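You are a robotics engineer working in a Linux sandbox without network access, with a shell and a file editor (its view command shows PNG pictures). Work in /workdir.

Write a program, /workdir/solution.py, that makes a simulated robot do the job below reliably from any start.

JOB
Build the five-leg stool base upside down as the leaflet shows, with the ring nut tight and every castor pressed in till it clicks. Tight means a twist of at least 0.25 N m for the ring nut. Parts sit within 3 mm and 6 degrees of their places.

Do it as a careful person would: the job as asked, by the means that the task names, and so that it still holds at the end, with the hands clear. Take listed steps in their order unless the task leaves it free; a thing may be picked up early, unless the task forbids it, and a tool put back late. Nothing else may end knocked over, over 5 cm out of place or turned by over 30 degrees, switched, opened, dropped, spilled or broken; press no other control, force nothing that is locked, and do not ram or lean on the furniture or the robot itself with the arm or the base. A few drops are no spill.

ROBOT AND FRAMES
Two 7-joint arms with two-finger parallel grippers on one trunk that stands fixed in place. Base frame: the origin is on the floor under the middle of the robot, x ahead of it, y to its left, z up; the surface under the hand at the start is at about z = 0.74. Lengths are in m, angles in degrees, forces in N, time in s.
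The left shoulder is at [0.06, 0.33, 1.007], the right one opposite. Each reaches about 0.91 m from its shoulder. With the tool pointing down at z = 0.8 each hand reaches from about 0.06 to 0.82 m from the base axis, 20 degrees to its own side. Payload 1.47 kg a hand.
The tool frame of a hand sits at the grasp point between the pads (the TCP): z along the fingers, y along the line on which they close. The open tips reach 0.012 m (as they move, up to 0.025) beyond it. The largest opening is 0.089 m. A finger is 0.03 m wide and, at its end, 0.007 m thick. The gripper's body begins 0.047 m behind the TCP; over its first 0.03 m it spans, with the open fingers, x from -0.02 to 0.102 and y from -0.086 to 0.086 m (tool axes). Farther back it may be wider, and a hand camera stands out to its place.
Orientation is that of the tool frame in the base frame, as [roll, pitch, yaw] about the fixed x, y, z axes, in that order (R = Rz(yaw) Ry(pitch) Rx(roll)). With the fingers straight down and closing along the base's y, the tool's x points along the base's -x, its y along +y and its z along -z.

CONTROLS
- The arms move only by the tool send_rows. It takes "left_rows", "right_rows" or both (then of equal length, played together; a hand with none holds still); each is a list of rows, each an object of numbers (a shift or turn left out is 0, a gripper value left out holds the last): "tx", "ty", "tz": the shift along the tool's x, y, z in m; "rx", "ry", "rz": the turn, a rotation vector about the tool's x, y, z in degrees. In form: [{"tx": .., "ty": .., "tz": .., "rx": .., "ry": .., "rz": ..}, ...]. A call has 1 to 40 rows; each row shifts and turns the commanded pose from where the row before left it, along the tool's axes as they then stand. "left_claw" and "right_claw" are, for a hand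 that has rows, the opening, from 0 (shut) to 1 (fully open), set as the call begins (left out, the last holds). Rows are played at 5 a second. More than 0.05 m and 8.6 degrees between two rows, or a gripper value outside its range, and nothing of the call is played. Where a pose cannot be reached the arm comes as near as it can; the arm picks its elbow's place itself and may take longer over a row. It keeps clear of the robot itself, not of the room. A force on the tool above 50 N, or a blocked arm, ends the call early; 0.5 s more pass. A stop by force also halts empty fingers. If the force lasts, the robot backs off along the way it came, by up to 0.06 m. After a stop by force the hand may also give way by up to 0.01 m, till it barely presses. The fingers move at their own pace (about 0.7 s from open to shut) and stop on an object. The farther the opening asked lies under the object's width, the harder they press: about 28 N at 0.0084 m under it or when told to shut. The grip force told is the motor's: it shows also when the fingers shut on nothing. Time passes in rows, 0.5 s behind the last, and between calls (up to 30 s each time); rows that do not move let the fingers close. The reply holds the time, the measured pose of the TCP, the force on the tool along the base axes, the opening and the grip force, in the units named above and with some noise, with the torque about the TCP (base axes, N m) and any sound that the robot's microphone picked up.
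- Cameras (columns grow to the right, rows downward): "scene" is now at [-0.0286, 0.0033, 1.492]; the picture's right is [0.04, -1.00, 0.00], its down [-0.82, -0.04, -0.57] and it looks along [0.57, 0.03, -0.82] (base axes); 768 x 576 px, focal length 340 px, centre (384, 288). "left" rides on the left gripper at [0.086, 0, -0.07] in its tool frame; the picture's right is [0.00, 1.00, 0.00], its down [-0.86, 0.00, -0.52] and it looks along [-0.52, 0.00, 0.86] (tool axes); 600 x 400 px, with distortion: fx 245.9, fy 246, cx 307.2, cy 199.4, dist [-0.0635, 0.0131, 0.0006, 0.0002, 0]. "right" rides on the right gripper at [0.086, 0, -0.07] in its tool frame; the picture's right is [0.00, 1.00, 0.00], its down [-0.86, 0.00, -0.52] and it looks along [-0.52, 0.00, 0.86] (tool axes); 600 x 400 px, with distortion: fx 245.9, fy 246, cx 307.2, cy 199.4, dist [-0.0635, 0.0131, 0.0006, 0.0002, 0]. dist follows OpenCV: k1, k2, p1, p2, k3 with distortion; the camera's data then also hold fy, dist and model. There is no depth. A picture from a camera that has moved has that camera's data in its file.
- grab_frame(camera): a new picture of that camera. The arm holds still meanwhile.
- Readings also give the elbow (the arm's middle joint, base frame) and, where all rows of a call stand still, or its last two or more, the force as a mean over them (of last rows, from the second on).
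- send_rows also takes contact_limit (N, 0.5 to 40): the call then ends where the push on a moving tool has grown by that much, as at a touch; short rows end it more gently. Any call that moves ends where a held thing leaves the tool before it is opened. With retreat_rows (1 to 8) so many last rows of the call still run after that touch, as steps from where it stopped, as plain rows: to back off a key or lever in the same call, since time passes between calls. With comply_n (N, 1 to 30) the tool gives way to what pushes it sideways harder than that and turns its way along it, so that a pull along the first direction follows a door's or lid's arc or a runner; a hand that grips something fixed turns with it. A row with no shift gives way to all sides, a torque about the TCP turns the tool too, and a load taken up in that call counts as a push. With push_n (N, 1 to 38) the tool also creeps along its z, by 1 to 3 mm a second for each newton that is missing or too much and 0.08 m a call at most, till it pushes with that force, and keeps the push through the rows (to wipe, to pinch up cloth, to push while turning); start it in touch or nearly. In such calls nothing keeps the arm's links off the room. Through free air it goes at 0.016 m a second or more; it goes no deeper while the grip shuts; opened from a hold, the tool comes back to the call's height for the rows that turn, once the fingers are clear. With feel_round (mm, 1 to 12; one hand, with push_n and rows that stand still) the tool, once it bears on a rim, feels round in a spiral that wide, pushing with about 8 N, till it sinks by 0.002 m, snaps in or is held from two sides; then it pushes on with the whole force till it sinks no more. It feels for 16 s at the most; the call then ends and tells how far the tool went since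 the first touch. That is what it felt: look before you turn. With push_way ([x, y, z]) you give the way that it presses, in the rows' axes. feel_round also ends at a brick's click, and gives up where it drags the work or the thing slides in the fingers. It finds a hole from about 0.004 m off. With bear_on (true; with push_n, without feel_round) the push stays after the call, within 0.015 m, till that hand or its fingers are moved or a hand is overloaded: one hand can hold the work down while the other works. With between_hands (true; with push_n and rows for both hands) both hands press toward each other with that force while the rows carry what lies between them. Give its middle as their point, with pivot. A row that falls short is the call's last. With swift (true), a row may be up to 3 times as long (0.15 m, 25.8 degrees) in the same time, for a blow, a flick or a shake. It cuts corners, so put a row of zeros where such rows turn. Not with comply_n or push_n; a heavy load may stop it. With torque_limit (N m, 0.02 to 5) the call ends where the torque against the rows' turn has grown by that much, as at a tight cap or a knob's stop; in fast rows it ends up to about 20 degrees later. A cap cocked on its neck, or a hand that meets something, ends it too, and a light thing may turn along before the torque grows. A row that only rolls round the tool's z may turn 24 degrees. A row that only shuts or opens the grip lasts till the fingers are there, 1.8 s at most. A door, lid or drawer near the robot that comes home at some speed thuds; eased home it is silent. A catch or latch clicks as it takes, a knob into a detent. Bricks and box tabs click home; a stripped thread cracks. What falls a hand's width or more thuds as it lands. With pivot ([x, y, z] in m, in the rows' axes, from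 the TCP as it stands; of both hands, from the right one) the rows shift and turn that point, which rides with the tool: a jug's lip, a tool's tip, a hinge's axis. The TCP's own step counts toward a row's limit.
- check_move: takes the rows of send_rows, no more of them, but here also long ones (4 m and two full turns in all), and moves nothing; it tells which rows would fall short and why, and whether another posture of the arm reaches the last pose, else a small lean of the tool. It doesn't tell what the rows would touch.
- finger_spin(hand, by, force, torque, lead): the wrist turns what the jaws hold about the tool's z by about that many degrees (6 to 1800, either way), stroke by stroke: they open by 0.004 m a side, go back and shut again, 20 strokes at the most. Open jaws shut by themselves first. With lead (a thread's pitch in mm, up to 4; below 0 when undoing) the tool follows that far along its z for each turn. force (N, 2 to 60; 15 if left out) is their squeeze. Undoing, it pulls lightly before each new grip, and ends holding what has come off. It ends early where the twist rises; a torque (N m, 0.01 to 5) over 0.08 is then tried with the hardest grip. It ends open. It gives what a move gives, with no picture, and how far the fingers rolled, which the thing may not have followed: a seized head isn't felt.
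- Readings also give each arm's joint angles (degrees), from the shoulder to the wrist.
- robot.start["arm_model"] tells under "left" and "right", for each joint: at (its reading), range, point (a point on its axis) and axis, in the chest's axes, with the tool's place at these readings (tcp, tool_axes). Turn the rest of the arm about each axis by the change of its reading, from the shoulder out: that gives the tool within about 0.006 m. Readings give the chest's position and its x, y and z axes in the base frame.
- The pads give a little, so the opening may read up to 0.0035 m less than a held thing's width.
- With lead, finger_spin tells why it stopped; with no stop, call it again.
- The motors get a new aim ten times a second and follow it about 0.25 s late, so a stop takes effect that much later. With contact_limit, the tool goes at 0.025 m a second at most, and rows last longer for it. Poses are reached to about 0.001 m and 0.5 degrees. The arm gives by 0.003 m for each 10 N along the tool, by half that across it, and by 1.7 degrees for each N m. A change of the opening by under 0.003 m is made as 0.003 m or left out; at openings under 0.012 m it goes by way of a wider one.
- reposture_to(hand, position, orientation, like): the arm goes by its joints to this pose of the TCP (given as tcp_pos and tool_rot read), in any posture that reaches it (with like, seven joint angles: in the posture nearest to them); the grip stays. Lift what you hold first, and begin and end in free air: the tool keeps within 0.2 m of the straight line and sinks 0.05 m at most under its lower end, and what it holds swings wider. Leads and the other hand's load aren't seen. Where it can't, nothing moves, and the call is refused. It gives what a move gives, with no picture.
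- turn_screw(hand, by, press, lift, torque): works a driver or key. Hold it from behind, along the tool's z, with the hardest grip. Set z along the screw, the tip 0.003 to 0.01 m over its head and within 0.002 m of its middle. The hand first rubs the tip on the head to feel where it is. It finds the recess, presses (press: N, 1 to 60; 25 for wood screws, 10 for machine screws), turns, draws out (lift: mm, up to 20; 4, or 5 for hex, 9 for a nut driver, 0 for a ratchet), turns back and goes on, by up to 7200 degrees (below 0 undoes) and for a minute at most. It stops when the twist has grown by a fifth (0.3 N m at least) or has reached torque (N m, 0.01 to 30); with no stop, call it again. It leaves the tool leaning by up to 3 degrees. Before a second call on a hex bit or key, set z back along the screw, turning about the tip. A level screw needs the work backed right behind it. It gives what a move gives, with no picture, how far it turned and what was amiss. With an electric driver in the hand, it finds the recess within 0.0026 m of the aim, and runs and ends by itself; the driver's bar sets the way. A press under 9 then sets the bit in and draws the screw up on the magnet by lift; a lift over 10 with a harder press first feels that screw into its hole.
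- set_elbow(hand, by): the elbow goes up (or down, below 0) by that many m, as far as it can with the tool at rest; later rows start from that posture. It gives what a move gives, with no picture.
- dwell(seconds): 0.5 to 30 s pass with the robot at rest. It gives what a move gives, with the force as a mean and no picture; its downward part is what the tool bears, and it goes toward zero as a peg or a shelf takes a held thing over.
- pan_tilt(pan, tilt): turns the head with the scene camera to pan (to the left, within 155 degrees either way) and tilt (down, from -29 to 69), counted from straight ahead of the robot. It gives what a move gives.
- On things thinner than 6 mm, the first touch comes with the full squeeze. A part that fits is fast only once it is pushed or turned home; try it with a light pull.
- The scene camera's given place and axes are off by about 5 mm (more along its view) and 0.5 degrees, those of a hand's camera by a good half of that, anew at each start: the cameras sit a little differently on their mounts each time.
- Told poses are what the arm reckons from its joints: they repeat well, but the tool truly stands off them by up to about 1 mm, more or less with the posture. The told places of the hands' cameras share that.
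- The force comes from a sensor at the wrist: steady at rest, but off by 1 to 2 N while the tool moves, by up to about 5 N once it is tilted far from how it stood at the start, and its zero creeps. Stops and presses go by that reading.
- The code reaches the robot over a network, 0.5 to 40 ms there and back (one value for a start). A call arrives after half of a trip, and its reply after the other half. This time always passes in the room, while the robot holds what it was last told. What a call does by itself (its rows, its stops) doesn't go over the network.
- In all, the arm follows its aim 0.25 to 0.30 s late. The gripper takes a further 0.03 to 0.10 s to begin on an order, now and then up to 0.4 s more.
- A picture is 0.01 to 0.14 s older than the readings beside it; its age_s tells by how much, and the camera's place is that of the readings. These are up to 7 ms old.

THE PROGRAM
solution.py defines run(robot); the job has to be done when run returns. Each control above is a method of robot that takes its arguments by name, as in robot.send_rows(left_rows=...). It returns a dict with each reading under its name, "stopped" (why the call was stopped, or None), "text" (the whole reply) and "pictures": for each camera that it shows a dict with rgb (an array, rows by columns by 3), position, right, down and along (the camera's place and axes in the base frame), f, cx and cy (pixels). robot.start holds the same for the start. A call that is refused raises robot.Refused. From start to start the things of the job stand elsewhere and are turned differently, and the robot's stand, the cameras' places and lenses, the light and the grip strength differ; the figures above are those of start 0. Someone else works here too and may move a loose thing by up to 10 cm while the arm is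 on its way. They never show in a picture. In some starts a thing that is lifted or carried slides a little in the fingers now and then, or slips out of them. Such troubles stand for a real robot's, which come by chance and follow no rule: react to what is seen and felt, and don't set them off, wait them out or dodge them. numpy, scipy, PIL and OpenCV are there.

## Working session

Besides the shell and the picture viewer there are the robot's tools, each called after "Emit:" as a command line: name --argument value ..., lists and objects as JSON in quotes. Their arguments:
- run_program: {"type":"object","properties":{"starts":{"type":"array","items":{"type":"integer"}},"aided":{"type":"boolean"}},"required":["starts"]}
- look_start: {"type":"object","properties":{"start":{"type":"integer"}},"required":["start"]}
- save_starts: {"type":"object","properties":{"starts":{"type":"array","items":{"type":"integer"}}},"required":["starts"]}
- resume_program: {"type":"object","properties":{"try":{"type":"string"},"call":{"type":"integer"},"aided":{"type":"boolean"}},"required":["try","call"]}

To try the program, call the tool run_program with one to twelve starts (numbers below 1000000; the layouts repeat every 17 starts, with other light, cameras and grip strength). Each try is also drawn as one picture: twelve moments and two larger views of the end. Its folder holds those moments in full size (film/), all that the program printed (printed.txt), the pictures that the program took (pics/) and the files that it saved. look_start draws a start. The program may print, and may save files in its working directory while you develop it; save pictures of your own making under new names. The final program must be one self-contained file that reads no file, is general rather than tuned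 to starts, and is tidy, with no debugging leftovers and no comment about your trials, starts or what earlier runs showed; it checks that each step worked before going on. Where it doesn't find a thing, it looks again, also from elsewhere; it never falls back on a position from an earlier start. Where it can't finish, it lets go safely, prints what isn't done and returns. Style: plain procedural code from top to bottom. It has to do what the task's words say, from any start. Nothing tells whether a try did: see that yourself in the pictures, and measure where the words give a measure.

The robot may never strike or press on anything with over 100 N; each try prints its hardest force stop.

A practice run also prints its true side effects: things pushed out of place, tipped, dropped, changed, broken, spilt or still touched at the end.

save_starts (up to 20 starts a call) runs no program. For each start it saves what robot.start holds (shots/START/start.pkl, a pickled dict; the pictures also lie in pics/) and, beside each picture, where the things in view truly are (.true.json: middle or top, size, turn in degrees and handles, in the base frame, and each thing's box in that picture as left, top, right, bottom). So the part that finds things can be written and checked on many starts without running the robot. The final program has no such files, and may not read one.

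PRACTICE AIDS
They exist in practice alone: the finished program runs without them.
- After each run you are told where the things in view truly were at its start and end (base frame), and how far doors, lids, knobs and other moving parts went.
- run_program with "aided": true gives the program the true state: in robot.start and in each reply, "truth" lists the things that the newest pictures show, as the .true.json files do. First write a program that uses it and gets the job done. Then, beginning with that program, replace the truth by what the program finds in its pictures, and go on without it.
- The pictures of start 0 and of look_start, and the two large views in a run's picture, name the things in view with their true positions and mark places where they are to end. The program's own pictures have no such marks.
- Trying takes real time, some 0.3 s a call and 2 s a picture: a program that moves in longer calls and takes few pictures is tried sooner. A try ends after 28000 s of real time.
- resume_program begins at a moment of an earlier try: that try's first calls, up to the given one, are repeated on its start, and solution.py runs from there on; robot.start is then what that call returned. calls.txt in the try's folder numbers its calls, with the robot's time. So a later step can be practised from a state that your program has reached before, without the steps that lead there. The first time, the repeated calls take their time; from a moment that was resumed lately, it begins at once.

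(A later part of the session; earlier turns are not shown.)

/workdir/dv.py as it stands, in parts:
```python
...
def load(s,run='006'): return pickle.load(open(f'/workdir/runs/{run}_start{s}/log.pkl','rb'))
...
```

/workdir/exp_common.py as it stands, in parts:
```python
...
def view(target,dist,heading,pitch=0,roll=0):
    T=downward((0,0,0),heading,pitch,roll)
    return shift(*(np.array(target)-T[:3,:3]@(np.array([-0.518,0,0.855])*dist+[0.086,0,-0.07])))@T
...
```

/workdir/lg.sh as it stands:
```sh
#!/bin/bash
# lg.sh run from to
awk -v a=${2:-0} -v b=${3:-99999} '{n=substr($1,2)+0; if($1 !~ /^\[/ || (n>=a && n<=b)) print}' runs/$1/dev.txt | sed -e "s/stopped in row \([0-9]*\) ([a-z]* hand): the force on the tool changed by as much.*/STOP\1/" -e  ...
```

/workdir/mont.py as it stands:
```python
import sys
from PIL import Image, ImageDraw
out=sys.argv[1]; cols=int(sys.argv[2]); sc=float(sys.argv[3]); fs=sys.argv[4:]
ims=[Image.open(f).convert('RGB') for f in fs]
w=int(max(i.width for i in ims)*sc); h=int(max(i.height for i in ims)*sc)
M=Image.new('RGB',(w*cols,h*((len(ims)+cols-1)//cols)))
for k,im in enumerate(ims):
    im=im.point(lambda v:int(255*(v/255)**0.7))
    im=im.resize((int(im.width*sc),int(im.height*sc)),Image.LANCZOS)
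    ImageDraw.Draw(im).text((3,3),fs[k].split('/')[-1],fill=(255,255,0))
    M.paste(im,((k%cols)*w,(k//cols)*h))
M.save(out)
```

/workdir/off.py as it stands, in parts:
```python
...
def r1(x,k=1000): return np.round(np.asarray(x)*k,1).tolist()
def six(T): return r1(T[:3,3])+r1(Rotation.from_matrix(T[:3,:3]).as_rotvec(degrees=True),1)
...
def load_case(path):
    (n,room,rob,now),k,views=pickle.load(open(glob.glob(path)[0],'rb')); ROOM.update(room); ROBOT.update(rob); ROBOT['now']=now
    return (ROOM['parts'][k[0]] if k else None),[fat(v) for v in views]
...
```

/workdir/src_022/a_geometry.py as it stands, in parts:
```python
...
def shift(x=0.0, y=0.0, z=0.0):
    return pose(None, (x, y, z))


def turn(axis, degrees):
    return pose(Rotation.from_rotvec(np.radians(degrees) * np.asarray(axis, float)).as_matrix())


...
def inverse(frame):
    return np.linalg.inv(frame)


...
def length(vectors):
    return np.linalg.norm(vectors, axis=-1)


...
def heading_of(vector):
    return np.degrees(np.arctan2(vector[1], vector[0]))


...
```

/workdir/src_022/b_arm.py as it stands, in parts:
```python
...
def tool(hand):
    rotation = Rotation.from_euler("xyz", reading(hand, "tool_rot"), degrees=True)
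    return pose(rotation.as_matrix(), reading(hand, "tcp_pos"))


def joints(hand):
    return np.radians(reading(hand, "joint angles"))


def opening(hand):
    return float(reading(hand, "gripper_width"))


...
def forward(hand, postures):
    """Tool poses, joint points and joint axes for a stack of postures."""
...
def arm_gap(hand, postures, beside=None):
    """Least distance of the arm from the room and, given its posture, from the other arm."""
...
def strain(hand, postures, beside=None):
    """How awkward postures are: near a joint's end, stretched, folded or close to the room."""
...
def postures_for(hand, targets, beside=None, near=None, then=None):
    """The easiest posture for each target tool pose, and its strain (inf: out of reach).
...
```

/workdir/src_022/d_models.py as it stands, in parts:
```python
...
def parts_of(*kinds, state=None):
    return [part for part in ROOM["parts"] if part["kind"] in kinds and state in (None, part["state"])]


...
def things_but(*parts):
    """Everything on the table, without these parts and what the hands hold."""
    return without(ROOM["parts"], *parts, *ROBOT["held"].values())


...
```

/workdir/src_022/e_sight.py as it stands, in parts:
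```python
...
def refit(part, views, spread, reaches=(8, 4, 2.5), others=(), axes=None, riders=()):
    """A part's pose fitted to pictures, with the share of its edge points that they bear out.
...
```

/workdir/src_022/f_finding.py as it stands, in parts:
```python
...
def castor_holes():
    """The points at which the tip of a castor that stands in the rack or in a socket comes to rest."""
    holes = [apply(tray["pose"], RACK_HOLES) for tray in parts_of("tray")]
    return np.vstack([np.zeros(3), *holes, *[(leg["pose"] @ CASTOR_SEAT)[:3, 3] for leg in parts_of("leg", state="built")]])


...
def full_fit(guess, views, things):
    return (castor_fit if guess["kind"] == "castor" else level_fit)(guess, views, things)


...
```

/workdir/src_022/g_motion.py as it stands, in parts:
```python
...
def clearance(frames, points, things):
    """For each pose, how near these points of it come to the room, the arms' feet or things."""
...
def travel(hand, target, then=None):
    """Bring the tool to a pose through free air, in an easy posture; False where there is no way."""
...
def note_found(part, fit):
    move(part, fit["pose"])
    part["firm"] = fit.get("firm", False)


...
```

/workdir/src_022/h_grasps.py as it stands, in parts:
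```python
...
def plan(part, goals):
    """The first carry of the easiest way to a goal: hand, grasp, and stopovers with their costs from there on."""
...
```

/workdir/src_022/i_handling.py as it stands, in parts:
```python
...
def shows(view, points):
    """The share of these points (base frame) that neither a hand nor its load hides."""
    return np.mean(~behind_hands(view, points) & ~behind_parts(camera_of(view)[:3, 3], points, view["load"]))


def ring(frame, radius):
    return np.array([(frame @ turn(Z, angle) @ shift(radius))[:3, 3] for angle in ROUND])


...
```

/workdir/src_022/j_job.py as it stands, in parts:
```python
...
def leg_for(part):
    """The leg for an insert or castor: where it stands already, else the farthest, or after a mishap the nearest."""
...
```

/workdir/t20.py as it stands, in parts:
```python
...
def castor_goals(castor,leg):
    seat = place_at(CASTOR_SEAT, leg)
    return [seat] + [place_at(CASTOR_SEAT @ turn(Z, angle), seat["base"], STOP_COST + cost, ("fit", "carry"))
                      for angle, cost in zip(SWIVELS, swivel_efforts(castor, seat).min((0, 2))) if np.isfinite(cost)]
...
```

```bash
cd /workdir && cat > t22.py <<'EOF'
exec(open('off.py').read())
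runs=sys.argv[1:]
for run in runs:
  last=None
  for f in sorted(glob.glob(f'runs/{run}/c*held.pkl')):
    (n,room,rob,now),k,views=pickle.load(open(f,'rb'))
    part=room['parts'][k[0]]
    if part['kind']!='castor' or part['grasp']['use']=='fetch' or (last and n-last<6): 
        last=n if part['kind']=='castor' else None; continue
    last=n
    part,views=load_case(f); view=views[0]; hand=view['camera']; frame=tool(hand)
    g=part['grasp']['pose']; vis=shows(view, ring(frame @ part["in_hand"] @ shift(z=0.008), 0.0075))
    out=[]
    c=(part['gripped']@WHEEL)[:3,3]
    for pitch in (-30,-20,-10,-5,0,5,10,20,30):
        guess={'kind':'castor','pose':frame@shift(*c)@turn(Y,pitch)@shift(*-c)@part['gripped']}
        fit=refit(guess,[{**view,'load':[]}],(1.2,1,1.5,.5,.4,.5),CLOSE_UP,axes=frame[:3,:3]); out.append(fit)
    print(run[-2:],n,'g',r1(g[:3,2],1)[::2],r1(g[0,0],1),'vis %.1f'%vis,' '.join('%2.0f'%(100*x['share']) for x in out),'|',' '.join('%3.0f'%x['proof'] for x in out),flush=True)
EOF
(OMP_NUM_THREADS=1 python3 t22.py 022_start77 022_start68 022_start69 022_start74 > v/a.txt & OMP_NUM_THREADS=1 python3 t22.py 022_start78 022_start79 022_start80 022_start82 > v/b.txt; wait); cat v/a.txt v/b.txt
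```

```text
77 483 g [0.5, -0.9] 0.9 vis 0.0 50 59 59 58 59 55 55 53 53 |  41  55  51  50  51  44  43  41  41
77 493 g [0.5, -0.9] 0.9 vis 0.0 52 57 57 56 57 55 53 53 51 |  45  51  47  45  47  43  39  40  38
77 532 g [0.0, -1.0] 1.0 vis 0.0 50 52 53 53 50 49 50 41 43 |  37  40  42  42  37  35  37  26  32
77 562 g [0.0, -1.0] -1.0 vis 0.6 32 31 31 33 42 45 36 29 29 |   4   3   3   6  25  33  12  -4  -2
77 586 g [-0.3, -1.0] -1.0 vis 0.4 45 40 43 38 38 44 42 40 37 |  25  18  22  15  17  28  24  21  17
68 575 g [0.5, -0.9] 0.9 vis 0.0 46 53 52 53 54 55 49 50 49 |  32  43  40  40  44  42  33  35  34
68 585 g [0.5, -0.9] 0.9 vis 0.0 48 53 52 54 56 57 52 52 51 |  37  44  38  42  46  48  39  39  38
68 606 g [0.3, -1.0] 1.0 vis 0.0 47 46 48 49 49 47 46 47 48 |  29  29  31  32  35  30  29  30  39
68 617 g [0.3, -1.0] 1.0 vis 0.0 47 45 48 48 50 48 47 47 49 |  30  27  32  32  36  32  29  31  42
68 640 g [0.0, -1.0] 1.0 vis 0.0 46 48 49 46 47 47 44 35 45 |  29  31  34  29  30  30  26  13  36
68 664 g [0.0, -1.0] 1.0 vis 0.0 47 48 49 45 46 47 45 34 43 |  33  33  34  28  30  31  29  11  32
68 837 g [-0.7, -0.7] 0.7 vis 0.8 46 34 42 44 42 40 33 33 33 |  36  10  28  34  31  25   7   7   8
69 526 g [0.5, -0.9] 0.9 vis 0.0  5  5  4  5  5  5  4  4  3 | -34 -34 -34 -33 -34 -34 -35 -39 -41
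69 659 g [0.0, -0.7] -0.0 vis 0.8 17 18 27 55 61 46 40 22 16 | -50 -36 -10  74  94  49  29 -27 -49
69 698 g [0.7, -0.7] 0.7 vis 0.0 42 44 51 50 51 50 49 47 46 |  25  28  42  39  37  36  33  31  29
69 728 g [0.3, -1.0] -1.0 vis 0.7 23 27 35 41 56 37 30 26 22 | -13  -5  10  24  58  16   0  -9 -18
69 757 g [0.3, -1.0] 1.0 vis 0.0 48 46 46 48 46 46 45 44 35 |  32  29  29  32  29  29  27  27  11
69 780 g [0.0, -1.0] 1.0 vis 0.0 47 50 52 49 47 49 46 43 40 |  32  36  42  34  32  35  32  33  25
69 804 g [0.0, -1.0] -1.0 vis 0.6 29 26 29 32 38 51 40 29 27 |  -3  -8  -2   4  17  46  21  -3  -8
74 525 g [0.3, -1.0] -1.0 vis 0.7 22 27 25 37 39 42 28 22 19 | -16  -7 -10  16  21  29  -4 -20 -24
74 555 g [0.5, -0.9] -0.9 vis 0.7 20 25 37 43 50 34 23 24 26 | -21 -12  18  31  47  10 -15 -14  -9
74 584 g [0.5, -0.9] -0.9 vis 0.7 19 27 35 37 48 51 27 22 22 | -24  -7  12  16  42  53  -7 -19 -17
74 613 g [0.3, -1.0] -1.0 vis 0.7 21 27 37 44 50 41 30 23 20 | -19  -6  16  33  46  27   0 -18 -22
74 637 g [0.0, -1.0] 1.0 vis 0.0 44 47 49 45 46 46 44 34 43 |  25  29  33  26  28  27  24  10  30
74 660 g [0.0, -1.0] 1.0 vis 0.0 43 45 46 44 44 44 43 34 41 |  25  28  30  26  26  26  25  10  28
74 704 g [0.0, -1.0] -1.0 vis 0.6 31 30 36 41 48 35 27 28 25 |   2  -0  12  22  38  11  -7  -6 -11
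78 460 g [0.3, -1.0] 1.0 vis 0.0 49 52 51 52 52 49 49 49 50 |  36  41  37  40  42  36  35  36  45
78 490 g [0.0, -1.0] 1.0 vis 0.0 48 51 53 52 50 51 48 39 44 |  32  36  43  38  35  38  35  22  35
78 535 g [0.0, -1.0] 1.0 vis 0.0 49 53 54 53 50 50 50 40 47 |  34  40  43  40  35  36  37  24  40
78 566 g [0.0, -1.0] -1.0 vis 0.6 30 27 29 36 44 55 35 28 24 |  -0  -6  -2  13  30  55  11  -4 -13
78 604 g [-0.0, -0.0] 0.0 vis 0.0 22 25 25 36 52 32 25 26 12 | -24 -20 -18  24  83   7 -18 -13 -53
78 634 g [-0.0, -0.7] 0.0 vis 0.8 20 23 28 53 59 48 42 21 16 | -41 -23  -5  67  86  54  36 -30 -50
79 632 g [0.0, -1.0] -1.0 vis 0.6 37 35 33 36 53 58 38 28 24 |  13  10   7  12  51  63  19  -4 -15
79 663 g [0.3, -1.0] -1.0 vis 0.7 19 29 37 44 48 33 30 25 18 | -23  -3  15  31  41   7  -1 -12 -28
79 694 g [0.0, -1.0] 1.0 vis 0.0 48 47 50 47 48 48 48 36 45 |  32  30  35  30  31  30  30  15  36
79 718 g [0.3, -1.0] -1.0 vis 0.8 19 28 29 39 42 39 32 25 21 | -25  -4  -3  21  27  23   5 -11 -19
79 761 g [0.3, -1.0] -1.0 vis 0.8 24 29 39 43 55 40 36 24 22 | -13  -2  21  29  57  23  14 -16 -18
79 826 g [-0.0, -0.7] 0.0 vis 0.8 21 18 30 52 57 46 39 18 17 | -37 -43   1  65  79  48  27 -40 -45
80 597 g [0.3, -1.0] -1.0 vis 0.7 25 27 32 45 55 51 34 28 24 | -11  -5   4  34  57  49   9  -4 -13
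80 629 g [0.5, -0.9] -0.9 vis 0.8 23 30 39 47 56 40 31 21 22 | -14   1  21  41  63  23   2 -21 -19
80 667 g [0.5, -0.9] -0.9 vis 0.7 25 29 41 42 47 36 30 20 19 | -10  -2  25  29  43  14   0 -21 -21
80 706 g [0.3, -1.0] 1.0 vis 0.0 50 55 54 56 57 54 57 50 47 |  38  44  42  46  47  42  48  37  34
80 716 g [0.3, -1.0] 1.0 vis 0.0 45 56 55 58 57 56 56 53 58 |  29  46  43  48  47  46  46  42  57
80 785 g [0.5, -0.9] -0.9 vis 0.8 26 43 58 38 34 30 26 25 23 |  -9  29  66  18  10   0 -11 -12 -15
80 880 g [-0.7, -0.7] 0.7 vis 0.8 48 40 36 51 48 49 40 37 34 |  43  25  14  53  47  48  24  17  10
82 561 g [0.3, -1.0] -1.0 vis 0.7 22 30 26 42 44 47 31 24 23 | -16  -0  -9  26  32  40   3 -15 -16
82 593 g [0.3, -1.0] -1.0 vis 0.7 26 28 38 42 56 35 31 27 27 |  -9  -4  18  26  61  14   2  -8  -7
82 617 g [0.5, -0.9] -0.9 vis 0.7 19 23 34 38 37 38 30 22 20 | -25 -17   8  19  16  20   1 -18 -22
82 650 g [0.5, -0.9] -0.9 vis 0.8 29 30 36 42 52 34 24 21 18 |  -2  -0  15  30  56   9 -15 -21 -29
82 683 g [0.0, -1.0] 1.0 vis 0.0 49 51 53 51 49 50 48 38 44 |  33  37  41  37  33  36  35  20  32
82 757 g [-0.7, -0.7] 0.7 vis 0.8 44 37 43 43 47 43 44 36 31 |  34  17  33  33  44  32  33  16   4
82 883 g [-0.7, -0.7] 0.7 vis 0.8 51 43 47 48 50 47 44 40 36 |  44  32  40  43  52  44  35  26  16
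```

```bash
cd /workdir && cat > t23.py <<'EOF'
exec(open('off.py').read())
for run in sys.argv[1:]:
  for f in sorted(glob.glob(f'runs/{run}/c*see.pkl')):
    (n,room,rob,now),k,views=pickle.load(open(f,'rb'))
    part=room['parts'][k[0]]
    if part['kind']!='castor' or not part['firm'] or part['pose'][1,3]>-0.3 or length(views[0]['told'][:2,3]-part['pose'][:2,3])>.15: continue
    part,views=load_case(f); tray=parts_of('tray')[0]
    see(part,views)
    holes=castor_holes(); h=holes[length(holes-part['pose'][:3,3]).argmin()]
    # next held case
    nxt=[g for g in sorted(glob.glob(f'runs/{run}/c*held.pkl')) if n<int(g.split('/')[-1][1:5])<n+14]
    txt=''
    if nxt:
        P=part['pose']
        p2,v2=load_case(nxt[-1]); hand=v2[0]['camera']
        if p2['kind']=='castor' and shows(v2[0], ring(tool(hand) @ p2["in_hand"] @ shift(z=0.008), 0.0075))>.5:
            txt=str(six(inverse(p2['gripped'])@p2['in_hand']))
    if txt: print(run[-2:],n,'tip-hole',r1(P[:3,:3].T@(P[:3,3]-h)),'yaw/tray %.0f'%heading_of((inverse(tray['pose'])@P)[:3,0]),'in-hand dev (own frame)',txt,flush=True)
EOF
(OMP_NUM_THREADS=1 python3 t23.py 022_start77 022_start68 022_start69 022_start74 021_start54 021_start55 021_start56> v/a.txt & OMP_NUM_THREADS=1 python3 t23.py 022_start78 022_start79 022_start80 022_start81 022_start82 021_start67 > v/b.txt; wait); cat v/a.txt v/b.txt
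```

```text
77 554 tip-hole [3.7, 0.5, -1.8] yaw/tray 0 in-hand dev (own frame) [-4.8, -0.0, 3.2, -0.3, 3.0, 0.2]
69 616 tip-hole [2.3, 1.8, -2.5] yaw/tray -3 in-hand dev (own frame) [0.0, 0.0, -0.0, -0.0, 0.0, -0.0]
69 796 tip-hole [4.1, 0.6, -2.1] yaw/tray 0 in-hand dev (own frame) [-7.3, 0.7, 3.0, 0.4, 4.3, -0.1]
74 517 tip-hole [3.0, 2.1, -0.3] yaw/tray 1 in-hand dev (own frame) [0.0, 0.0, -0.0, 0.0, -0.0, -0.0]
74 576 tip-hole [2.6, 1.4, -0.2] yaw/tray 1 in-hand dev (own frame) [0.0, 0.0, -0.0, -0.0, 0.0, -0.0]
54 524 tip-hole [4.3, 0.4, -1.6] yaw/tray 0 in-hand dev (own frame) [0.0, 0.0, 0.0, 0.0, -0.0, -0.0]
55 496 tip-hole [1.4, 0.6, -1.6] yaw/tray 0 in-hand dev (own frame) [0.0, 0.0, 0.0, 0.0, 0.0, 0.0]
55 559 tip-hole [1.7, -0.2, -1.6] yaw/tray 1 in-hand dev (own frame) [-2.1, 0.3, 3.3, -0.2, 2.0, -0.0]
55 586 tip-hole [4.2, 0.4, -1.9] yaw/tray 1 in-hand dev (own frame) [-6.9, -0.6, 3.6, -0.3, 3.9, 0.3]
56 594 tip-hole [1.8, -0.3, -1.3] yaw/tray 1 in-hand dev (own frame) [-0.0, 0.0, 0.0, 0.0, -0.0, -0.0]
56 654 tip-hole [2.0, 0.2, -1.4] yaw/tray 0 in-hand dev (own frame) [-0.0, -0.0, 0.0, -0.0, 0.0, -0.0]
78 558 tip-hole [3.0, 2.1, -1.5] yaw/tray 1 in-hand dev (own frame) [-4.2, -0.2, 3.8, -0.3, 3.8, 0.4]
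79 710 tip-hole [1.9, 0.8, -0.9] yaw/tray 0 in-hand dev (own frame) [0.7, 0.0, 1.7, -0.4, -0.0, -0.3]
80 588 tip-hole [2.5, 0.2, 0.3] yaw/tray 0 in-hand dev (own frame) [-0.0, 0.0, 0.0, 0.0, -0.0, -0.0]
81 513 tip-hole [3.0, 0.4, -0.6] yaw/tray 0 in-hand dev (own frame) [0.0, 0.0, 0.0, 0.0, 0.0, 0.0]
82 552 tip-hole [1.3, 0.5, -1.1] yaw/tray 1 in-hand dev (own frame) [-0.0, 0.0, 0.0, 0.0, -0.0, -0.0]
82 609 tip-hole [1.7, -0.0, -0.7] yaw/tray 0 in-hand dev (own frame) [-0.0, 0.0, 0.0, -0.0, 0.0, -0.0]
67 623 tip-hole [3.6, 1.3, 0.1] yaw/tray 0 in-hand dev (own frame) [-3.9, -1.1, 2.2, -0.5, 3.3, 0.0]
```

```bash
cd /workdir && ./lg.sh 022_start68 368 415 150; ./lg.sh 022_start68 550 730 130 | grep -v "cl: \|held\|gripped\|HUNT\|found"
```

```text
369 see insert True [.7] [-1.3 -.2 0 0 0 0]
371 right {cl: 5} F [-.2 -.2 -.2] w 34.9 z 795.2 Tz .01 
372 gripped True w 23.5
376 line_up leg [674.2 197.3 764] lean 30 cost .0
378 held insert [.36] .45 [-3.8 0 -7.4 0 -11.9 0] w 23.5
378 see leg True [.57] [-2.4 -2.1 0 0 0 .1]
381 held insert [.59] .59 [-.7 .2 .4 .3 -.1 .3] w 23.5
381 see leg False [.3 .3 .32 .29 .29 .3 .32] [0 0 0 0 0 0]
381 offset [-.2 -.2 22.7]
382 right {cl: 5 cn: 2} F [-.3 -.3 .1] w 23.5 z 820.7 Tz -.02 STOP4
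383 right {push_n: 8 feel_round: 4 push_way: [-.67 0 .74]} F [-.4 -.1 .8] w 23.1 z 813.2 Tz -.02 the right tool went since the first touch: [-.0031 -.
384 right {cl: 7 cn: 2} F [-.1 -.2 -.2] w 23.1 z 812.5 Tz -.02 STOP3
385 right {push_n: 8 feel_round: 4 push_way: [-.68 -.01 .73]} F [-.7 -.7 0] w 23.1 z 809.6 Tz .0 the right tool went since the first touch: [.0019 -.0
386 right {cl: 7 cn: 2} F [-.4 -.4 .1] w 23.1 z 809.6 Tz .0 STOP4
387 right {cl: 7 cn: 2} F [-.6 -.7 .5] w 23.1 z 809.6 Tz .01 STOP4
387 lowered [2 -6.1 8.1]
387 FAILED fit_insert the insert did not go in
387 RECOVER insert
388 right {cl: 15} F [-.2 -.1 -.8] w 23.1 z 859.6 Tz -.03 
388 FIND_STOOL
398 see hub True [.65] [-.4 -.3 0 0 0 .1]
400 put [540 -120 740] [0 0 1] lean 42 cost .0 
402 held insert [.54] .54 [1.6 .6 1.5 .2 3.9 .1] w 23.1
404 right {cl: 3} F [-.4 -.1 -.3] w 23.1 z 780.7 Tz -.01 STOP10
408 see insert True [.72] [.3 -.4 0 0 0 0]
408 FIT_INSERT insert
408 grip right insert [540.3 -120.4 740] [0 0 1] fit cost .0 lean 0 w 23
412 see insert True [.63] [-.4 -.2 0 0 0 0]
414 right {cl: 5} F [-.3 -.2 -.6] w 34.0 z 786.2 Tz .01 
415 gripped True w 23.5
551 see leg True [.57] [-.4 -.4 0 0 0 0]
554 see leg True [.56] [.1 -.3 0 0 0 -.1]
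557 see leg True [.56] [0 .2 0 0 0 .1]
558 offset [-.8 -.2 22.5]
559 lowered [.5 -.3 .6]
563 height insert .8 [.51 .54 .52] .75
563 FIT_CASTOR castor
563 grip right castor [642.6 -428.6 753.6] [0 0 1] fit cost 1.0 lean 30 w 48
567 see castor True [.64] [-.1 .5 0 0 0 .1]
573 line_up leg [674.7 192.2 763.4] lean 30 cost .0
581 see leg True [.41 .33 .35 .32 .39 .35 .44] [1 -.9 0 0 0 -.3]
585 offset [0 -.5 60.5]
587 lowered [.6 .6 3.5]
587 press [.6 .6 3.5] turn [.1 -.3 0]
588 right {} F [-2.2 -2 7.3] w 48.1 z 831.2 Tz .02 
589 right {} F [-5.4 -4.7 13] w 48.1 z 831.0 Tz .02 
590 right {} F [-5.2 -4.4 16.2] w 48.1 z 830.8 Tz .01 
591 right {} F [-7.8 -6.6 19.2] w 48.1 z 830.0 Tz .01 heard: snap
594 FIT_CASTOR castor
594 grip right castor [558.1 -428.7 753.1] [0 0 1] fit cost .8 lean 15 w 48
596 POSTURE off by 8 right [-12.2 2.3 0 131.8 6.4 31.4 -18.1] [-4 2.3 -8.4 131.8 7.4 31.4 -19.2]
598 see castor True [.65] [.1 .4 0 0 0 -.6]
604 line_up leg [410.6 284.2 763.1] lean 15 cost .0
613 see leg True [.46] [-.5 1.2 0 0 0 -.2]
620 offset [-.5 .2 60.3]
622 lowered [.9 1.3 3.6]
622 press [.9 1.3 3.6] turn [.5 -.1 -.1]
623 right {} F [-1.9 -3.2 10.2] w 48.1 z 831.9 Tz -.04 
624 right {} F [-3.5 -4.6 15.6] w 48.1 z 831.4 Tz -.08 
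625 right {} F [-3.7 -6.6 19.3] w 48.1 z 831.1 Tz -.11 heard: snap
626 right {} F [-1.2 -2.2 3.5] w 48.1 z 831.2 Tz -.27 
628 FIT_CASTOR castor
628 grip right castor [474.1 -428.3 753.1] [0 0 1] fit cost .5 lean 0 w 48
632 see castor True [.61] [.1 .1 0 0 0 .1]
638 line_up leg [669.2 -79.7 763.5] lean 0 cost .0
640 see leg True [.5] [.3 2.1 0 0 0 -.5]
643 see leg True [.57] [-1.6 -2.4 0 0 0 .9]
643 offset [.2 -.4 59.8]
646 right {push_n: 8 feel_round: 4 push_way: [0 0 1]} F [-2.1 .1 1.1] w 48.1 z 834.3 Tz .01 the right tool went since the first to
646 lowered [3.7 -1 1.9]
646 press [3.7 -1 1.9] turn [-.4 -.4 .1]
647 right {} F [-5.2 -.8 8.4] w 48.1 z 832.5 Tz .05 
648 right {} F [-6.9 -1.8 15.7] w 48.1 z 832.1 Tz .09 
649 right {} F [-10.3 -2.2 19.8] w 48.1 z 831.3 Tz .14 heard: snap
652 FIT_CASTOR castor
652 grip right castor [390.9 -427.6 752.3] [0 0 1] fit cost .5 lean 0 w 48
656 see castor True [.6] [-1 -.8 0 0 0 .2]
662 line_up leg [243.7 60 763.1] lean 0 cost .0
664 see leg True [.52] [1.1 -4 0 0 0 -1.2]
667 see leg True [.56] [.3 5.9 0 0 0 1.8]
670 see leg True [.56] [.1 0 0 0 0 -.1]
670 offset [.5 -.2 59.9]
673 right {push_n: 8 feel_round: 4 push_way: [0 .01 1]} F [-.6 -1.1 2.8] w 48.1 z 834.1 Tz -.02 the right tool went since the firs
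673 lowered [-3.3 1.2 2.4]
673 press [-3.3 1.2 2.4] turn [.3 .9 0]
674 right {} F [-2 -4 12.8] w 48.1 z 832.1 Tz -.08 
675 right {} F [-2.9 -6.1 20.4] w 48.1 z 831.1 Tz -.18 heard: snap
676 right {} F [.5 -1.8 3.9] w 48.1 z 831.3 Tz -.17 
678 FIT_CASTOR castor
680 POSTURE off by 15 right [13.7 -1.5 0 156 -72.6 64.9 151.7] [28.5 -1.7 -14.8 156.1 -72.7 65.1 151.7]
685 fit castor 2 .45 [.8 0 -.6] 
685 grip right castor [360.2 -565.7 783.1] [.8 0 -.6] fetch cost 3.6 lean 25 w 72
686 grip right castor [360.2 -565.7 783.1] [.8 0 -.6] fetch cost 3.8 lean 18 w 60
687 grip right castor [360.2 -565.7 783.1] [.8 0 -.6] carry cost 1.5 lean 50 w 48
688 grip right castor [360.2 -565.7 783.1] [.8 0 -.6] fetch cost 3.5 lean 18 w 72
689 grip right castor [360.2 -565.7 783.1] [.8 0 -.6] fetch cost 3.1 lean 46 w 72
690 grip right castor [360.2 -565.7 783.1] [.8 0 -.6] fetch cost 3.8 lean 18 w 60
691 grip right castor [360.2 -565.7 783.1] [.8 0 -.6] carry cost 1.5 lean 50 w 48
692 grip right castor [360.2 -565.7 783.1] [.8 0 -.6] fetch cost 3.5 lean 18 w 72
693 grip right castor [360.2 -565.7 783.1] [.8 0 -.6] fetch cost 3.1 lean 46 w 72
694 grip right castor [360.2 -565.7 783.1] [.8 0 -.6] fetch cost 3.8 lean 18 w 60
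695 FAILED fit_castor the castor cannot be brought to its place
695 RECOVER castor
697 FIND_STOOL
708 see hub True [.63] [.5 .1 0 0 0 -.3]
710 POSTURE off by 10 right [14.1 -2.3 0 156.1 -72.2 65.1 151] [3.7 -2.2 10.3 156 -72 64.7 150.9]
```

```bash
cd /workdir && ./lg.sh 022_start68 709 800 130 | grep -v "cl: \|held\|gripped\|HUNT"; cat > t24.py <<'EOF'
exec(open('t20.py').read().split("if __name__")[0])
part,views=load_case('runs/022_start68/c0685hunt.pkl')
print('wall',ROOM['wall'],'front',ROOM['front'],np.degrees(joints('right')).round(),six(tool('right')))
note_found(part,full_fit(part,views,things_but(part))); print(six(part['pose']))
part['mishaps']=0
hand,g,stops=plan(part,castor_goals(part,leg_for(part)))
T=part['pose']@g['pose']; print(hand,g['use'],six(T),g['open'])
here,beside=joints(hand),joints('left')
print(postures_for(hand,(T@shift(z=-.075))[None],beside,here,T[None]))
print(postures_for(hand,T[None],ROBOT['rest']['left'],then=(shift(z=.07)@T)[None]))
print(postures_for(hand,(T@shift(z=-.075))[None],beside,here))
EOF
OMP_NUM_THREADS=1 python3 t24.py
```

```text
710 POSTURE off by 10 right [14.1 -2.3 0 156.1 -72.2 65.1 151] [3.7 -2.2 10.3 156 -72 64.7 150.9]
752 found castor .41 [0 .3 1.4 -1.6 .1 0] False
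752 FIT_CASTOR castor
753 POSTURE off by 10 right [14.1 -2.3 0 156.1 -72.2 65.1 150.9] [4.3 -2 9.8 155.9 -71.8 65 150.7]
795 found castor .4 [.5 -.3 -.4 .7 -.3 .5] False
795 grip right castor [360.6 -565.7 784.1] [.8 0 -.6] fetch cost 2.5 lean 18 w 72
799 see castor True [.47] [.7 -.9 -.5 -.3 .2 .3]
wall -0.5629999999999998 front 0.2300000000000001 [ -11.  -32.  -38.  169. -144.    7.  121.] [340.1, -494.1, 864.0, 150.9, -40.8, 62.6]
[360.2, -565.7, 783.1, -130.4, -59.3, -67.3]
right fetch [400.7, -517.6, 775.9, -110.0, -136.7, 38.6] 0.082
(array([[-0.23736413,  0.08887973,  0.        ,  2.3237508 , -0.4706436 ,
         0.98305195, -1.70925194]]), array([1.5787356]))
(array([[-0.33110855,  0.22060973,  0.        ,  2.39604216, -0.59326188,
         0.77934242, -1.63690642]]), array([0.81484793]))
(array([[-0.23736413,  0.08887973,  0.        ,  2.3237508 , -0.4706436 ,
         0.98305195, -1.70925194]]), array([0.80043785]))
```

```bash
cd /workdir && cat >> t24.py <<'EOF'
_w=way_is_clear
def way_is_clear(hand,start,end,points,things):
    r=_w(hand,start,end,points,things)
    postures=np.linspace(start,end,12); tools=forward(hand,postures)[0]
    print(r,np.degrees(start).round(),np.degrees(end).round(),'arm',r1(arm_gap(hand,postures,joints('left')))[::2],'hand',r1(clearance(tools,points,things))[::2]); return r
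def swing(h,T,q): print('swing',np.degrees(q).round()); return True
print(opening('right'),strain('right',here[None]))
for w in (opening('right'),.082,.07):
    ROBOT['now']['right_gripper_width']=w; print(w,travel('right',T@shift(z=-.075),T))
EOF
OMP_NUM_THREADS=1 python3 t24.py | tail -n +7 | cut -c1-220 | head -40; grep -n "REFUSED" runs/022_start68/dev.txt | tail -3
```

```text
         0.77934242, -1.63690642]]), array([0.81484793]))
(array([[-0.23736413,  0.08887973,  0.        ,  2.3237508 , -0.4706436 ,
         0.98305195, -1.70925194]]), array([0.80043785]))
0.0619 [3.70121754]
False [ -11.  -32.  -38.  169. -144.    7.  121.] [-14.   5.   0. 133. -27.  56. -98.] arm [35.0, 21.9, 2.7, -6.4, 3.3, 34.2] hand [11.7, -34.0, -70.7, -81.5, -59.4, 4.9]
False [ -11.  -32.  -38.  169. -144.    7.  121.] [ -13.   -0.    0.  130.  -25.   64. -102.] arm [35.0, 15.7, -6.2, -16.3, -4.7, 31.0] hand [11.7, -40.7, -83.9, -96.2, -72.0, -0.7]
False [ -11.  -32.  -38.  169. -144.    7.  121.] [ -10.   -4.    0.  126.  -23.   72. -103.] arm [35.0, 9.0, -14.5, -23.2, -6.3, 38.4] hand [11.7, -48.7, -96.4, -107.5, -77.8, 4.7]
False [ -11.  -32.  -38.  169. -144.    7.  121.] [ -5. -51.   0. 161. -34.  32.  48.] arm [35.0, 39.6, 47.2, 59.9, 79.7, 108.7] hand [11.7, 12.3, 18.6, 22.0, 22.0, 22.0]
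False [ -11.  -32.  -38.  169. -144.    7.  121.] [-18. -16.   0. 129.  -0.  67.   6.] arm [35.0, -21.5, -66.1, -86.8, -70.4, -5.5] hand [11.7, -52.1, -100.1, -109.6, -78.5, -10.4]
False [ -11.  -32.  -38.  169. -144.    7.  121.] [  -6.   -6.    0.  117.  -21.   84. -104.] arm [35.0, -2.0, -29.2, -32.0, -4.7, 55.5] hand [11.7, -62.7, -114.4, -121.6, -81.6, 19.1]
False [ -11.  -32.  -38.  169. -144.    7.  121.] [-19. -63.   0. 170. -17.  29.  23.] arm [35.0, 37.7, 38.2, 40.4, 47.9, 63.5] hand [11.7, 11.3, 11.2, 14.5, 22.0, 22.0]
False [ -11.  -32.  -38.  169. -144.    7.  121.] [-22. -27.   0. 135.  -0.  72.   9.] arm [35.0, -22.7, -69.7, -92.5, -77.2, -13.1] hand [11.7, -53.2, -102.2, -111.2, -85.8, -17.5]
False [ -11.  -32.  -38.  169. -144.    7.  121.] [  1.  -4.   0. 108. -19.  93. -99.] arm [35.0, -7.3, -33.6, -26.3, 18.5, 97.9] hand [11.7, -69.4, -118.4, -115.9, -60.5, 22.0]
False [ -11.  -32.  -38.  169. -144.    7.  121.] [ -5. -14.   0. 106.  -0.  88.  -5.] arm [35.0, -34.6, -78.3, -84.0, -34.6, 85.5] hand [11.7, -75.1, -125.3, -120.1, -55.2, 22.0]
False [ -11.  -32.  -38.  169. -144.    7.  121.] [ 23. -11.   0. 115.  -0.  76.  23.] arm [35.0, 3.7, 3.9, 43.1, 85.8, 98.4] hand [11.7, -29.1, -35.8, 9.0, 22.0, 22.0]
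0.0619 False
False [ -11.  -32.  -38.  169. -144.    7.  121.] [-14.   5.   0. 133. -27.  56. -98.] arm [35.0, 21.9, 2.7, -6.4, 3.3, 34.2] hand [5.1, -39.4, -74.0, -83.2, -59.9, 6.6]
False [ -11.  -32.  -38.  169. -144.    7.  121.] [ -13.   -0.    0.  130.  -25.   64. -102.] arm [35.0, 15.7, -6.2, -16.3, -4.7, 31.0] hand [5.1, -45.8, -86.7, -97.5, -72.5, 0.9]
False [ -11.  -32.  -38.  169. -144.    7.  121.] [ -10.   -4.    0.  126.  -23.   72. -103.] arm [35.0, 9.0, -14.5, -23.2, -6.3, 38.4] hand [5.1, -53.4, -98.6, -108.4, -78.3, 6.1]
False [ -11.  -32.  -38.  169. -144.    7.  121.] [ -5. -51.   0. 161. -34.  32.  48.] arm [35.0, 39.6, 47.2, 59.9, 79.7, 108.7] hand [5.1, 6.2, 13.0, 22.0, 22.0, 22.0]
False [ -11.  -32.  -38.  169. -144.    7.  121.] [-18. -16.   0. 129.  -0.  67.   6.] arm [35.0, -21.5, -66.1, -86.8, -70.4, -5.5] hand [5.1, -56.3, -102.3, -111.5, -78.5, -17.7]
False [ -11.  -32.  -38.  169. -144.    7.  121.] [  -6.   -6.    0.  117.  -21.   84. -104.] arm [35.0, -2.0, -29.2, -32.0, -4.7, 55.5] hand [5.1, -67.0, -115.7, -121.9, -82.1, 20.3]
False [ -11.  -32.  -38.  169. -144.    7.  121.] [-19. -63.   0. 170. -17.  29.  23.] arm [35.0, 37.7, 38.2, 40.4, 47.9, 63.5] hand [5.1, 5.3, 5.9, 9.4, 18.0, 22.0]
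False [ -11.  -32.  -38.  169. -144.    7.  121.] [-22. -27.   0. 135.  -0.  72.   9.] arm [35.0, -22.7, -69.7, -92.5, -77.2, -13.1] hand [5.1, -57.2, -104.0, -112.4, -85.8, -17.5]
False [ -11.  -32.  -38.  169. -144.    7.  121.] [  1.  -4.   0. 108. -19.  93. -99.] arm [35.0, -7.3, -33.6, -26.3, 18.5, 97.9] hand [5.1, -73.4, -119.3, -115.8, -61.2, 22.0]
False [ -11.  -32.  -38.  169. -144.    7.  121.] [ -5. -14.   0. 106.  -0.  88.  -5.] arm [35.0, -34.6, -78.3, -84.0, -34.6, 85.5] hand [5.1, -78.7, -126.4, -121.1, -59.0, 22.0]
False [ -11.  -32.  -38.  169. -144.    7.  121.] [ 23. -11.   0. 115.  -0.  76.  23.] arm [35.0, 3.7, 3.9, 43.1, 85.8, 98.4] hand [5.1, -33.8, -39.2, 5.5, 22.0, 22.0]
0.082 False
False [ -11.  -32.  -38.  169. -144.    7.  121.] [-14.   5.   0. 133. -27.  56. -98.] arm [35.0, 21.9, 2.7, -6.4, 3.3, 34.2] hand [8.9, -36.4, -72.2, -82.4, -59.8, 5.4]
False [ -11.  -32.  -38.  169. -144.    7.  121.] [ -13.   -0.    0.  130.  -25.   64. -102.] arm [35.0, 15.7, -6.2, -16.3, -4.7, 31.0] hand [8.9, -43.0, -85.3, -97.0, -72.4, -0.2]
False [ -11.  -32.  -38.  169. -144.    7.  121.] [ -10.   -4.    0.  126.  -23.   72. -103.] arm [35.0, 9.0, -14.5, -23.2, -6.3, 38.4] hand [8.9, -50.8, -97.5, -108.1, -78.2, 5.1]
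False [ -11.  -32.  -38.  169. -144.    7.  121.] [ -5. -51.   0. 161. -34.  32.  48.] arm [35.0, 39.6, 47.2, 59.9, 79.7, 108.7] hand [8.9, 9.7, 16.2, 22.0, 22.0, 22.0]
False [ -11.  -32.  -38.  169. -144.    7.  121.] [-18. -16.   0. 129.  -0.  67.   6.] arm [35.0, -21.5, -66.1, -86.8, -70.4, -5.5] hand [8.9, -54.0, -101.2, -110.6, -78.5, -13.4]
False [ -11.  -32.  -38.  169. -144.    7.  121.] [  -6.   -6.    0.  117.  -21.   84. -104.] arm [35.0, -2.0, -29.2, -32.0, -4.7, 55.5] hand [8.9, -64.6, -115.2, -122.0, -82.0, 19.5]
False [ -11.  -32.  -38.  169. -144.    7.  121.] [-19. -63.   0. 170. -17.  29.  23.] arm [35.0, 37.7, 38.2, 40.4, 47.9, 63.5] hand [8.9, 8.7, 8.9, 12.3, 21.1, 22.0]
False [ -11.  -32.  -38.  169. -144.    7.  121.] [-22. -27.   0. 135.  -0.  72.   9.] arm [35.0, -22.7, -69.7, -92.5, -77.2, -13.1] hand [8.9, -55.0, -103.2, -111.9, -85.8, -17.5]
False [ -11.  -32.  -38.  169. -144.    7.  121.] [  1.  -4.   0. 108. -19.  93. -99.] arm [35.0, -7.3, -33.6, -26.3, 18.5, 97.9] hand [8.9, -71.2, -119.0, -116.1, -61.1, 22.0]
False [ -11.  -32.  -38.  169. -144.    7.  121.] [ -5. -14.   0. 106.  -0.  88.  -5.] arm [35.0, -34.6, -78.3, -84.0, -34.6, 85.5] hand [8.9, -76.8, -126.0, -120.8, -56.9, 22.0]
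False [ -11.  -32.  -38.  169. -144.    7.  121.] [ 23. -11.   0. 115.  -0.  76.  23.] arm [35.0, 3.7, 3.9, 43.1, 85.8, 98.4] hand [8.9, -31.2, -37.4, 7.4, 22.0, 22.0]
0.07 False
407:[833 t1415]     REFUSED reposture_to it found no way there; nothing moved
```

```bash
cd /workdir && ./lg.sh 022_start69 515 575 130 | grep -v "cl: \|gripped"; ./lg.sh 022_start76 60 125 130; python3 mont.py v/m.png 3 0.62 runs/022_start68/o0378see.jpg runs/022_start68/o0381see.jpg runs/022_start69/o0526held.jpg
```

```text
518 see castor True [.62] [-.2 -.1 .2 -.1 -.1 -.1]
523 right {} F [-.2 -.2 .5] w 37.1 z 889.0 Tz -.01 stopped in row 3 (right hand): the held thing left the tool; the commanded pose
524 line_up leg [690.9 187.8 762.6] lean 30 cost .0
526 held castor [.05] .1 [0 0 0 0 0 0] w .0
526 FAILED fit_castor the castor does not show in the right hand
526 RECOVER castor
528 FIND_STOOL
538 see hub True [.64] [0 -.2 -.1 0 0 0]
538 HUNT castor
555 fit castor 4 .08 [-.1 -.2 1] 
66 found hub .62 [-2.7 -2.1 .1 0 0 -.5] True
66 room [327 -616] [862.9 88.6 736.8 4.3 28.3 -15.1] [[1.1 3.4 -3.9 .1 0 0] [.3 .6 -1.6 -.2 .1 0] [.4 .1 -.1 0 .1 0]]
66 tray [572.6 -415.1 749.6]/0.37F
66 board [563.4 461 746]/0.58F
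66 hub [552.5 -28.3 763.4]/0.53F
66 plate [668.2 -333.6 763.8]/0.63F
66 nut [383 -258.1 756.1]/0.56
66 leg [563.5 453.7 771.2]/0.58F [754 403.6 771.2]/0.56F [647.4 453.6 771.2]/0.55F [479.2 453.8 771.2]/0.52F [422.1 301.8 771.7]/0
66 insert [406.6 -411.8 772]/0.62F [770.8 -313.1 772.1]/0.60F [772.3 -232.8 760.1]/0.57F [523.5 -409.8 772.1]/0.64F [575.4 -417.5 
66 castor [670.6 -494.9 805.5]/0.53 [753.7 -455.7 776.2]/0.50 [385.9 -535.3 772.3]/0.47 [471.2 -498.2 804.3]/0.53 [579.8 -499 805.
66 SET_HUB hub
66 grip left hub [552.4 -28.4 739.9] [0 0 1] fit cost .0 lean 0 w 38
71 see hub True [.58] [.2 0 0 0 0 .2]
73 left {cl: 5} F [.4 .1 .2] w 50.7 z 816.8 Tz .01 
74 gripped True w 37.4
76 left {} F [.8 -.2 0] w .0 z 888.1 Tz .0 stopped in row 3 (left hand): the held thing left the tool; the commanded pose is now t
76 FAILED set_hub the hub slipped out
76 RECOVER hub
78 FIND_STOOL
78 HUNT hub
89 fit hub 3 .08 [0 0 1] True
89 found hub .66 [.5 3.8 -71.3 -.4 .1 2.3] True
89 SET_HUB hub
89 grip right hub [552.9 -24.7 739.8] [0 0 1] fit cost .0 lean 0 w 38
93 see hub True [.6] [-.1 0 0 0 0 -.1]
95 right {cl: 5} F [-.3 .1 .3] w 50.7 z 817.0 Tz .0 
96 gripped True w 37.4
98 right {} F [-.2 .1 .3] w .0 z 888.6 Tz -.01 stopped in row 3 (right hand): the held thing left the tool; the commanded pose is 
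98 FAILED set_hub the hub slipped out
98 RECOVER hub
100 FIND_STOOL
100 HUNT hub
110 fit hub 3 .09 [0 0 1] True
110 found hub .66 [-1.7 1.2 -71.6 -.3 .3 -2.9] True
110 LOOK_AGAIN
```

View /workdir/v/m.png

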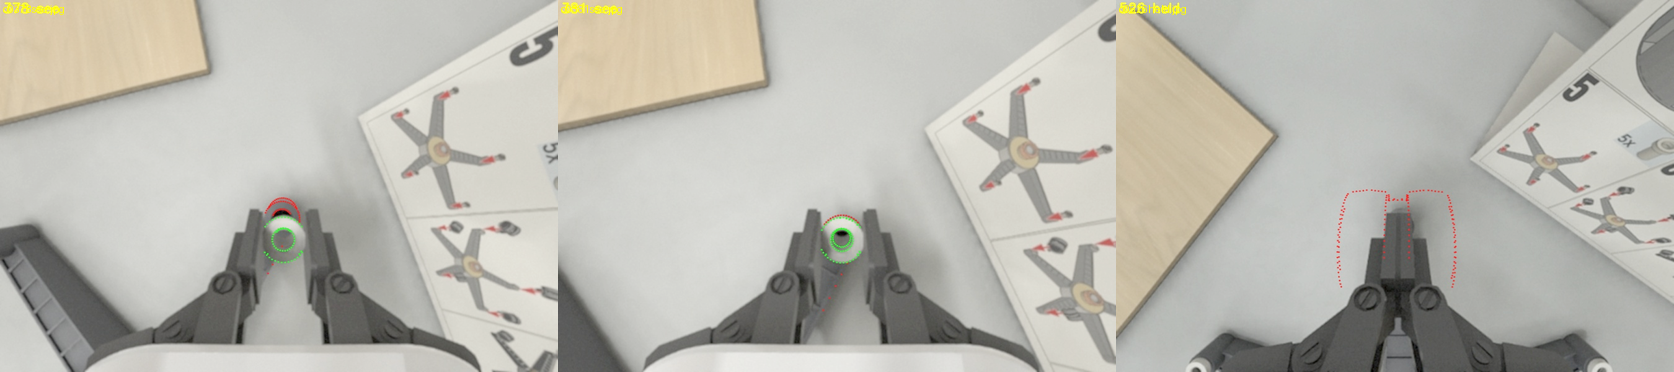

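```bash
cd /workdir && ./lg.sh 022_start76 276 332 135 | grep -v "gripped"; echo; ./lg.sh 022_start79 196 310 135 | grep -v "gripped"
```

```text
276 see hub True [.65] [-.2 -.3 0 0 0 0]
281 held leg [.63] .63 [-1.6 -.1 -4.1 0 -4 0] w 33.9
281 see hub False [.27 .27 .27 .26 .27 .28 .26] [0 0 0 0 0 0]
284 held leg [.47] .47 [-.3 -.8 -3.6 .2 -2 .9] w 33.9
284 see hub False [.19 .19 .19 .19 .19 .19 .19] [0 0 0 0 0 0]
287 held leg [.52] .52 [-.5 .3 -3.4 -.1 -1.6 -.7] w 33.9
287 see hub False [.18 .18 .18 .17 .18 .18 .17] [0 0 0 0 0 0]
288 offset [-.1 -.7 44.6]
289 left {cl: 5 cn: 2} F [.7 -.8 -.8] w 33.9 z 821.3 Tz .0 STOP4
290 left {push_n: 8 feel_round: 4 push_way: [-.02 0 1]} F [-.1 .7 0] w 33.9 z 810.8 Tz .02 the left tool went since the first touch: [.
291 left {cl: 7 cn: 2} F [-.4 .8 .5] w 33.9 z 810.8 Tz .01 STOP3
292 left {push_n: 8 feel_round: 4 push_way: [-.06 .02 1]} F [1.4 -.6 -1.6] w 33.9 z 809.8 Tz .03 the left tool went since the first tou
293 left {cl: 7 cn: 2} F [.2 .1 .9] w 33.9 z 809.7 Tz .03 STOP3
294 left {push_n: 8 feel_round: 4 push_way: [-.06 .02 1]} F [2.8 7.8 6.3] w 33.9 z 807.0 Tz -.52 the left tool went since the first tou
295 left {cl: 7 cn: 2} F [-.9 1 1.8] w 33.9 z 806.9 Tz .02 STOP3
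295 lowered [4.3 .6 23.7]
295 FAILED fit_leg the leg did not go in
295 RECOVER leg
296 left {cl: 15} F [.7 -.4 -1.8] w 33.9 z 856.1 Tz .01 
296 FIND_STOOL
306 see hub True [.69] [-.2 3.2 -.1 0 0 -.2]
308 put [616 260 740] [0 0 1] lean 2 cost .0 
310 held leg [.41] .66 [-5.7 .5 -10.7 -.2 -10.2 -.4] w 33.9
312 left {cl: 3} F [0 -.8 -.4] w 33.9 z 784.7 Tz .03 STOP12
316 see leg True [.72] [-.2 .3 0 0 0 -.2]
316 FIT_LEG leg
316 grip left leg [615.8 260.3 740] [0 0 1] fit cost 1.2 lean 15 w 34
320 see leg True [.71] [-1.1 .4 0 0 0 0]
322 left {cl: 5} F [.8 -.5 -.3] w 44.9 z 780.7 Tz .03 
327 line_up hub [595.9 -17.4 740] lean 15 cost .0
329 held leg [.57] .57 [.9 -.1 1.3 -.3 .6 -.1] w 33.9
329 see hub False [0 0 0 0 .01 0 0] [0 0 0 0 0 0]

198 see hub True [.65] [.1 -.6 0 0 0 0]
203 held leg [.61] .61 [-.8 0 -2.5 .1 -2.6 -.2] w 34.0
203 see hub True [.34 .34 .32 .34 .34 .37 .35] [-.5 .3 0 0 0 .2]
206 held leg [.6] .6 [-1.2 .3 -3.8 -.1 -3.8 -.2] w 34.0
206 see hub False [.28 .27 .29 .28 .27 .29 .27] [0 0 0 0 0 0]
209 held leg [.57] .57 [-1.6 .2 -4.8 -.1 -4.6 -.2] w 34.0
209 see hub False [.28 .26 .28 .27 .28 .28 .27] [0 0 0 0 0 0]
209 offset [.3 -.4 45.4]
210 left {cl: 5 cn: 2} F [-.2 -.5 -1.4] w 34.0 z 823.6 Tz .01 STOP3
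211 left {push_n: 8 feel_round: 4 push_way: [-.07 .01 1]} F [.5 -1.3 -1.7] w 34.0 z 816.4 Tz .01 the left tool went since the first tou
212 left {cl: 7 cn: 2} F [-1.9 1.5 .7] w 34.0 z 811.2 Tz -.03 STOP4
213 left {push_n: 8 feel_round: 4 push_way: [-.03 0 1]} F [.4 4.2 6.3] w 34.0 z 807.5 Tz -.22 the left tool went since the first touch:
214 left {cl: 7 cn: 2} F [-1.3 1.6 .8] w 34.0 z 807.6 Tz -.03 STOP3
215 left {push_n: 8 feel_round: 4 push_way: [-.03 .01 1]} F [-2.8 3.1 7.2] w 34.0 z 806.3 Tz -.06 the left tool went since the first to
216 left {cl: 7 cn: 2} F [-1 1.6 1.5] w 34.0 z 806.5 Tz -.04 STOP3
216 lowered [-2.2 -3.8 28.6]
216 FAILED fit_leg the leg did not go in
216 RECOVER leg
217 left {cl: 15} F [-.3 .1 -2.1] w 34.0 z 855.3 Tz -.02 
217 FIND_STOOL
227 see hub True [.65] [-.2 -2 0 0 0 -2.1]
229 put [429 320 740] [0 0 1] lean 5 cost .0 
231 held leg [.44] .44 [-.5 -.8 -3.8 .3 -2 1.1] w 34.0
233 left {cl: 3} F [.1 .2 -.4] w 34.0 z 782.6 Tz .0 STOP10
237 see leg True [.72] [-3.2 -.3 0 0 0 1.2]
237 FIT_LEG leg
237 grip left leg [425.8 319.7 740] [0 0 1] fit cost 1.2 lean 0 w 34
241 see leg True [.73] [-.5 0 0 0 0 0]
243 left {cl: 5} F [0 -.1 -.5] w 44.8 z 781.7 Tz .0 
248 line_up hub [504.7 -6.1 740] lean 0 cost .0
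250 held leg [.63] .63 [.8 .8 .3 .1 .4 -.5] w 34.0
250 see hub False [.27 .27 .23 .23 .28 .28 .26] [0 0 0 0 0 0]
256 see hub True [.66] [-1.9 1.1 0 0 0 .2]
261 held leg [.64] .64 [-.5 .1 -2.9 0 -2.6 -.2] w 34.0
261 see hub True [.45 .44 .32 .42 .44 .43 .42] [-.9 1.1 0 0 0 .4]
264 held leg [.66] .66 [-1.7 .4 -5.3 .1 -3.8 -.1] w 34.0
264 see hub False [.32 .3 .33 .33 .3 .33 .3] [0 0 0 0 0 0]
267 held leg [.39] .69 [-2.2 0 -11.4 .4 -9 0] w 34.0
267 see hub False [.25 .25 .26 .26 .25 .25 .26] [0 0 0 0 0 0]
268 offset [1.2 -1.1 45.7]
269 left {cl: 5 cn: 2} F [.1 -.4 -1.5] w 34.0 z 824.5 Tz -.01 STOP3
270 left {push_n: 8 feel_round: 4 push_way: [-.15 -.01 .99]} F [.5 0 .1] w 34.0 z 811.3 Tz -.06 the left tool went since the first touc
271 left {cl: 7 cn: 2} F [.3 .1 1] w 34.0 z 811.3 Tz -.06 STOP3
272 left {push_n: 8 feel_round: 4 push_way: [-.16 -.01 .99]} F [-3.5 1.9 -.4] w 34.0 z 810.5 Tz .05 the left tool went since the first 
273 left {cl: 7 cn: 2} F [-.7 .5 -.1] w 34.0 z 810.4 Tz -.01 STOP3
274 left {push_n: 8 feel_round: 4 push_way: [-.17 -.01 .98]} F [-7 -6.2 7.6] w 34.0 z 808.7 Tz .29 the left tool went since the first t
275 left {cl: 7 cn: 2} F [-2 .8 1.5] w 34.0 z 808.7 Tz -.03 STOP3
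275 lowered [-2.3 -4.4 25.2]
275 FAILED fit_leg the leg did not go in
275 RECOVER leg
276 left {cl: 15} F [-.1 .2 -1.5] w 34.0 z 858.0 Tz -.01 
276 FIND_STOOL
286 see hub True [.65] [-1.5 -2.8 0 0 0 -1.6]
288 put [469 -100 740] [0 0 1] lean 9 cost .0 
290 held leg [.42] .42 [.6 -.7 1.7 .2 .3 .9] w 34.0
292 left {cl: 3} F [.1 .2 -.1] w 34.0 z 785.0 Tz -.05 STOP11
296 see leg True [.65] [-4.5 -.3 0 0 0 .9]
296 LOOK_AGAIN
```

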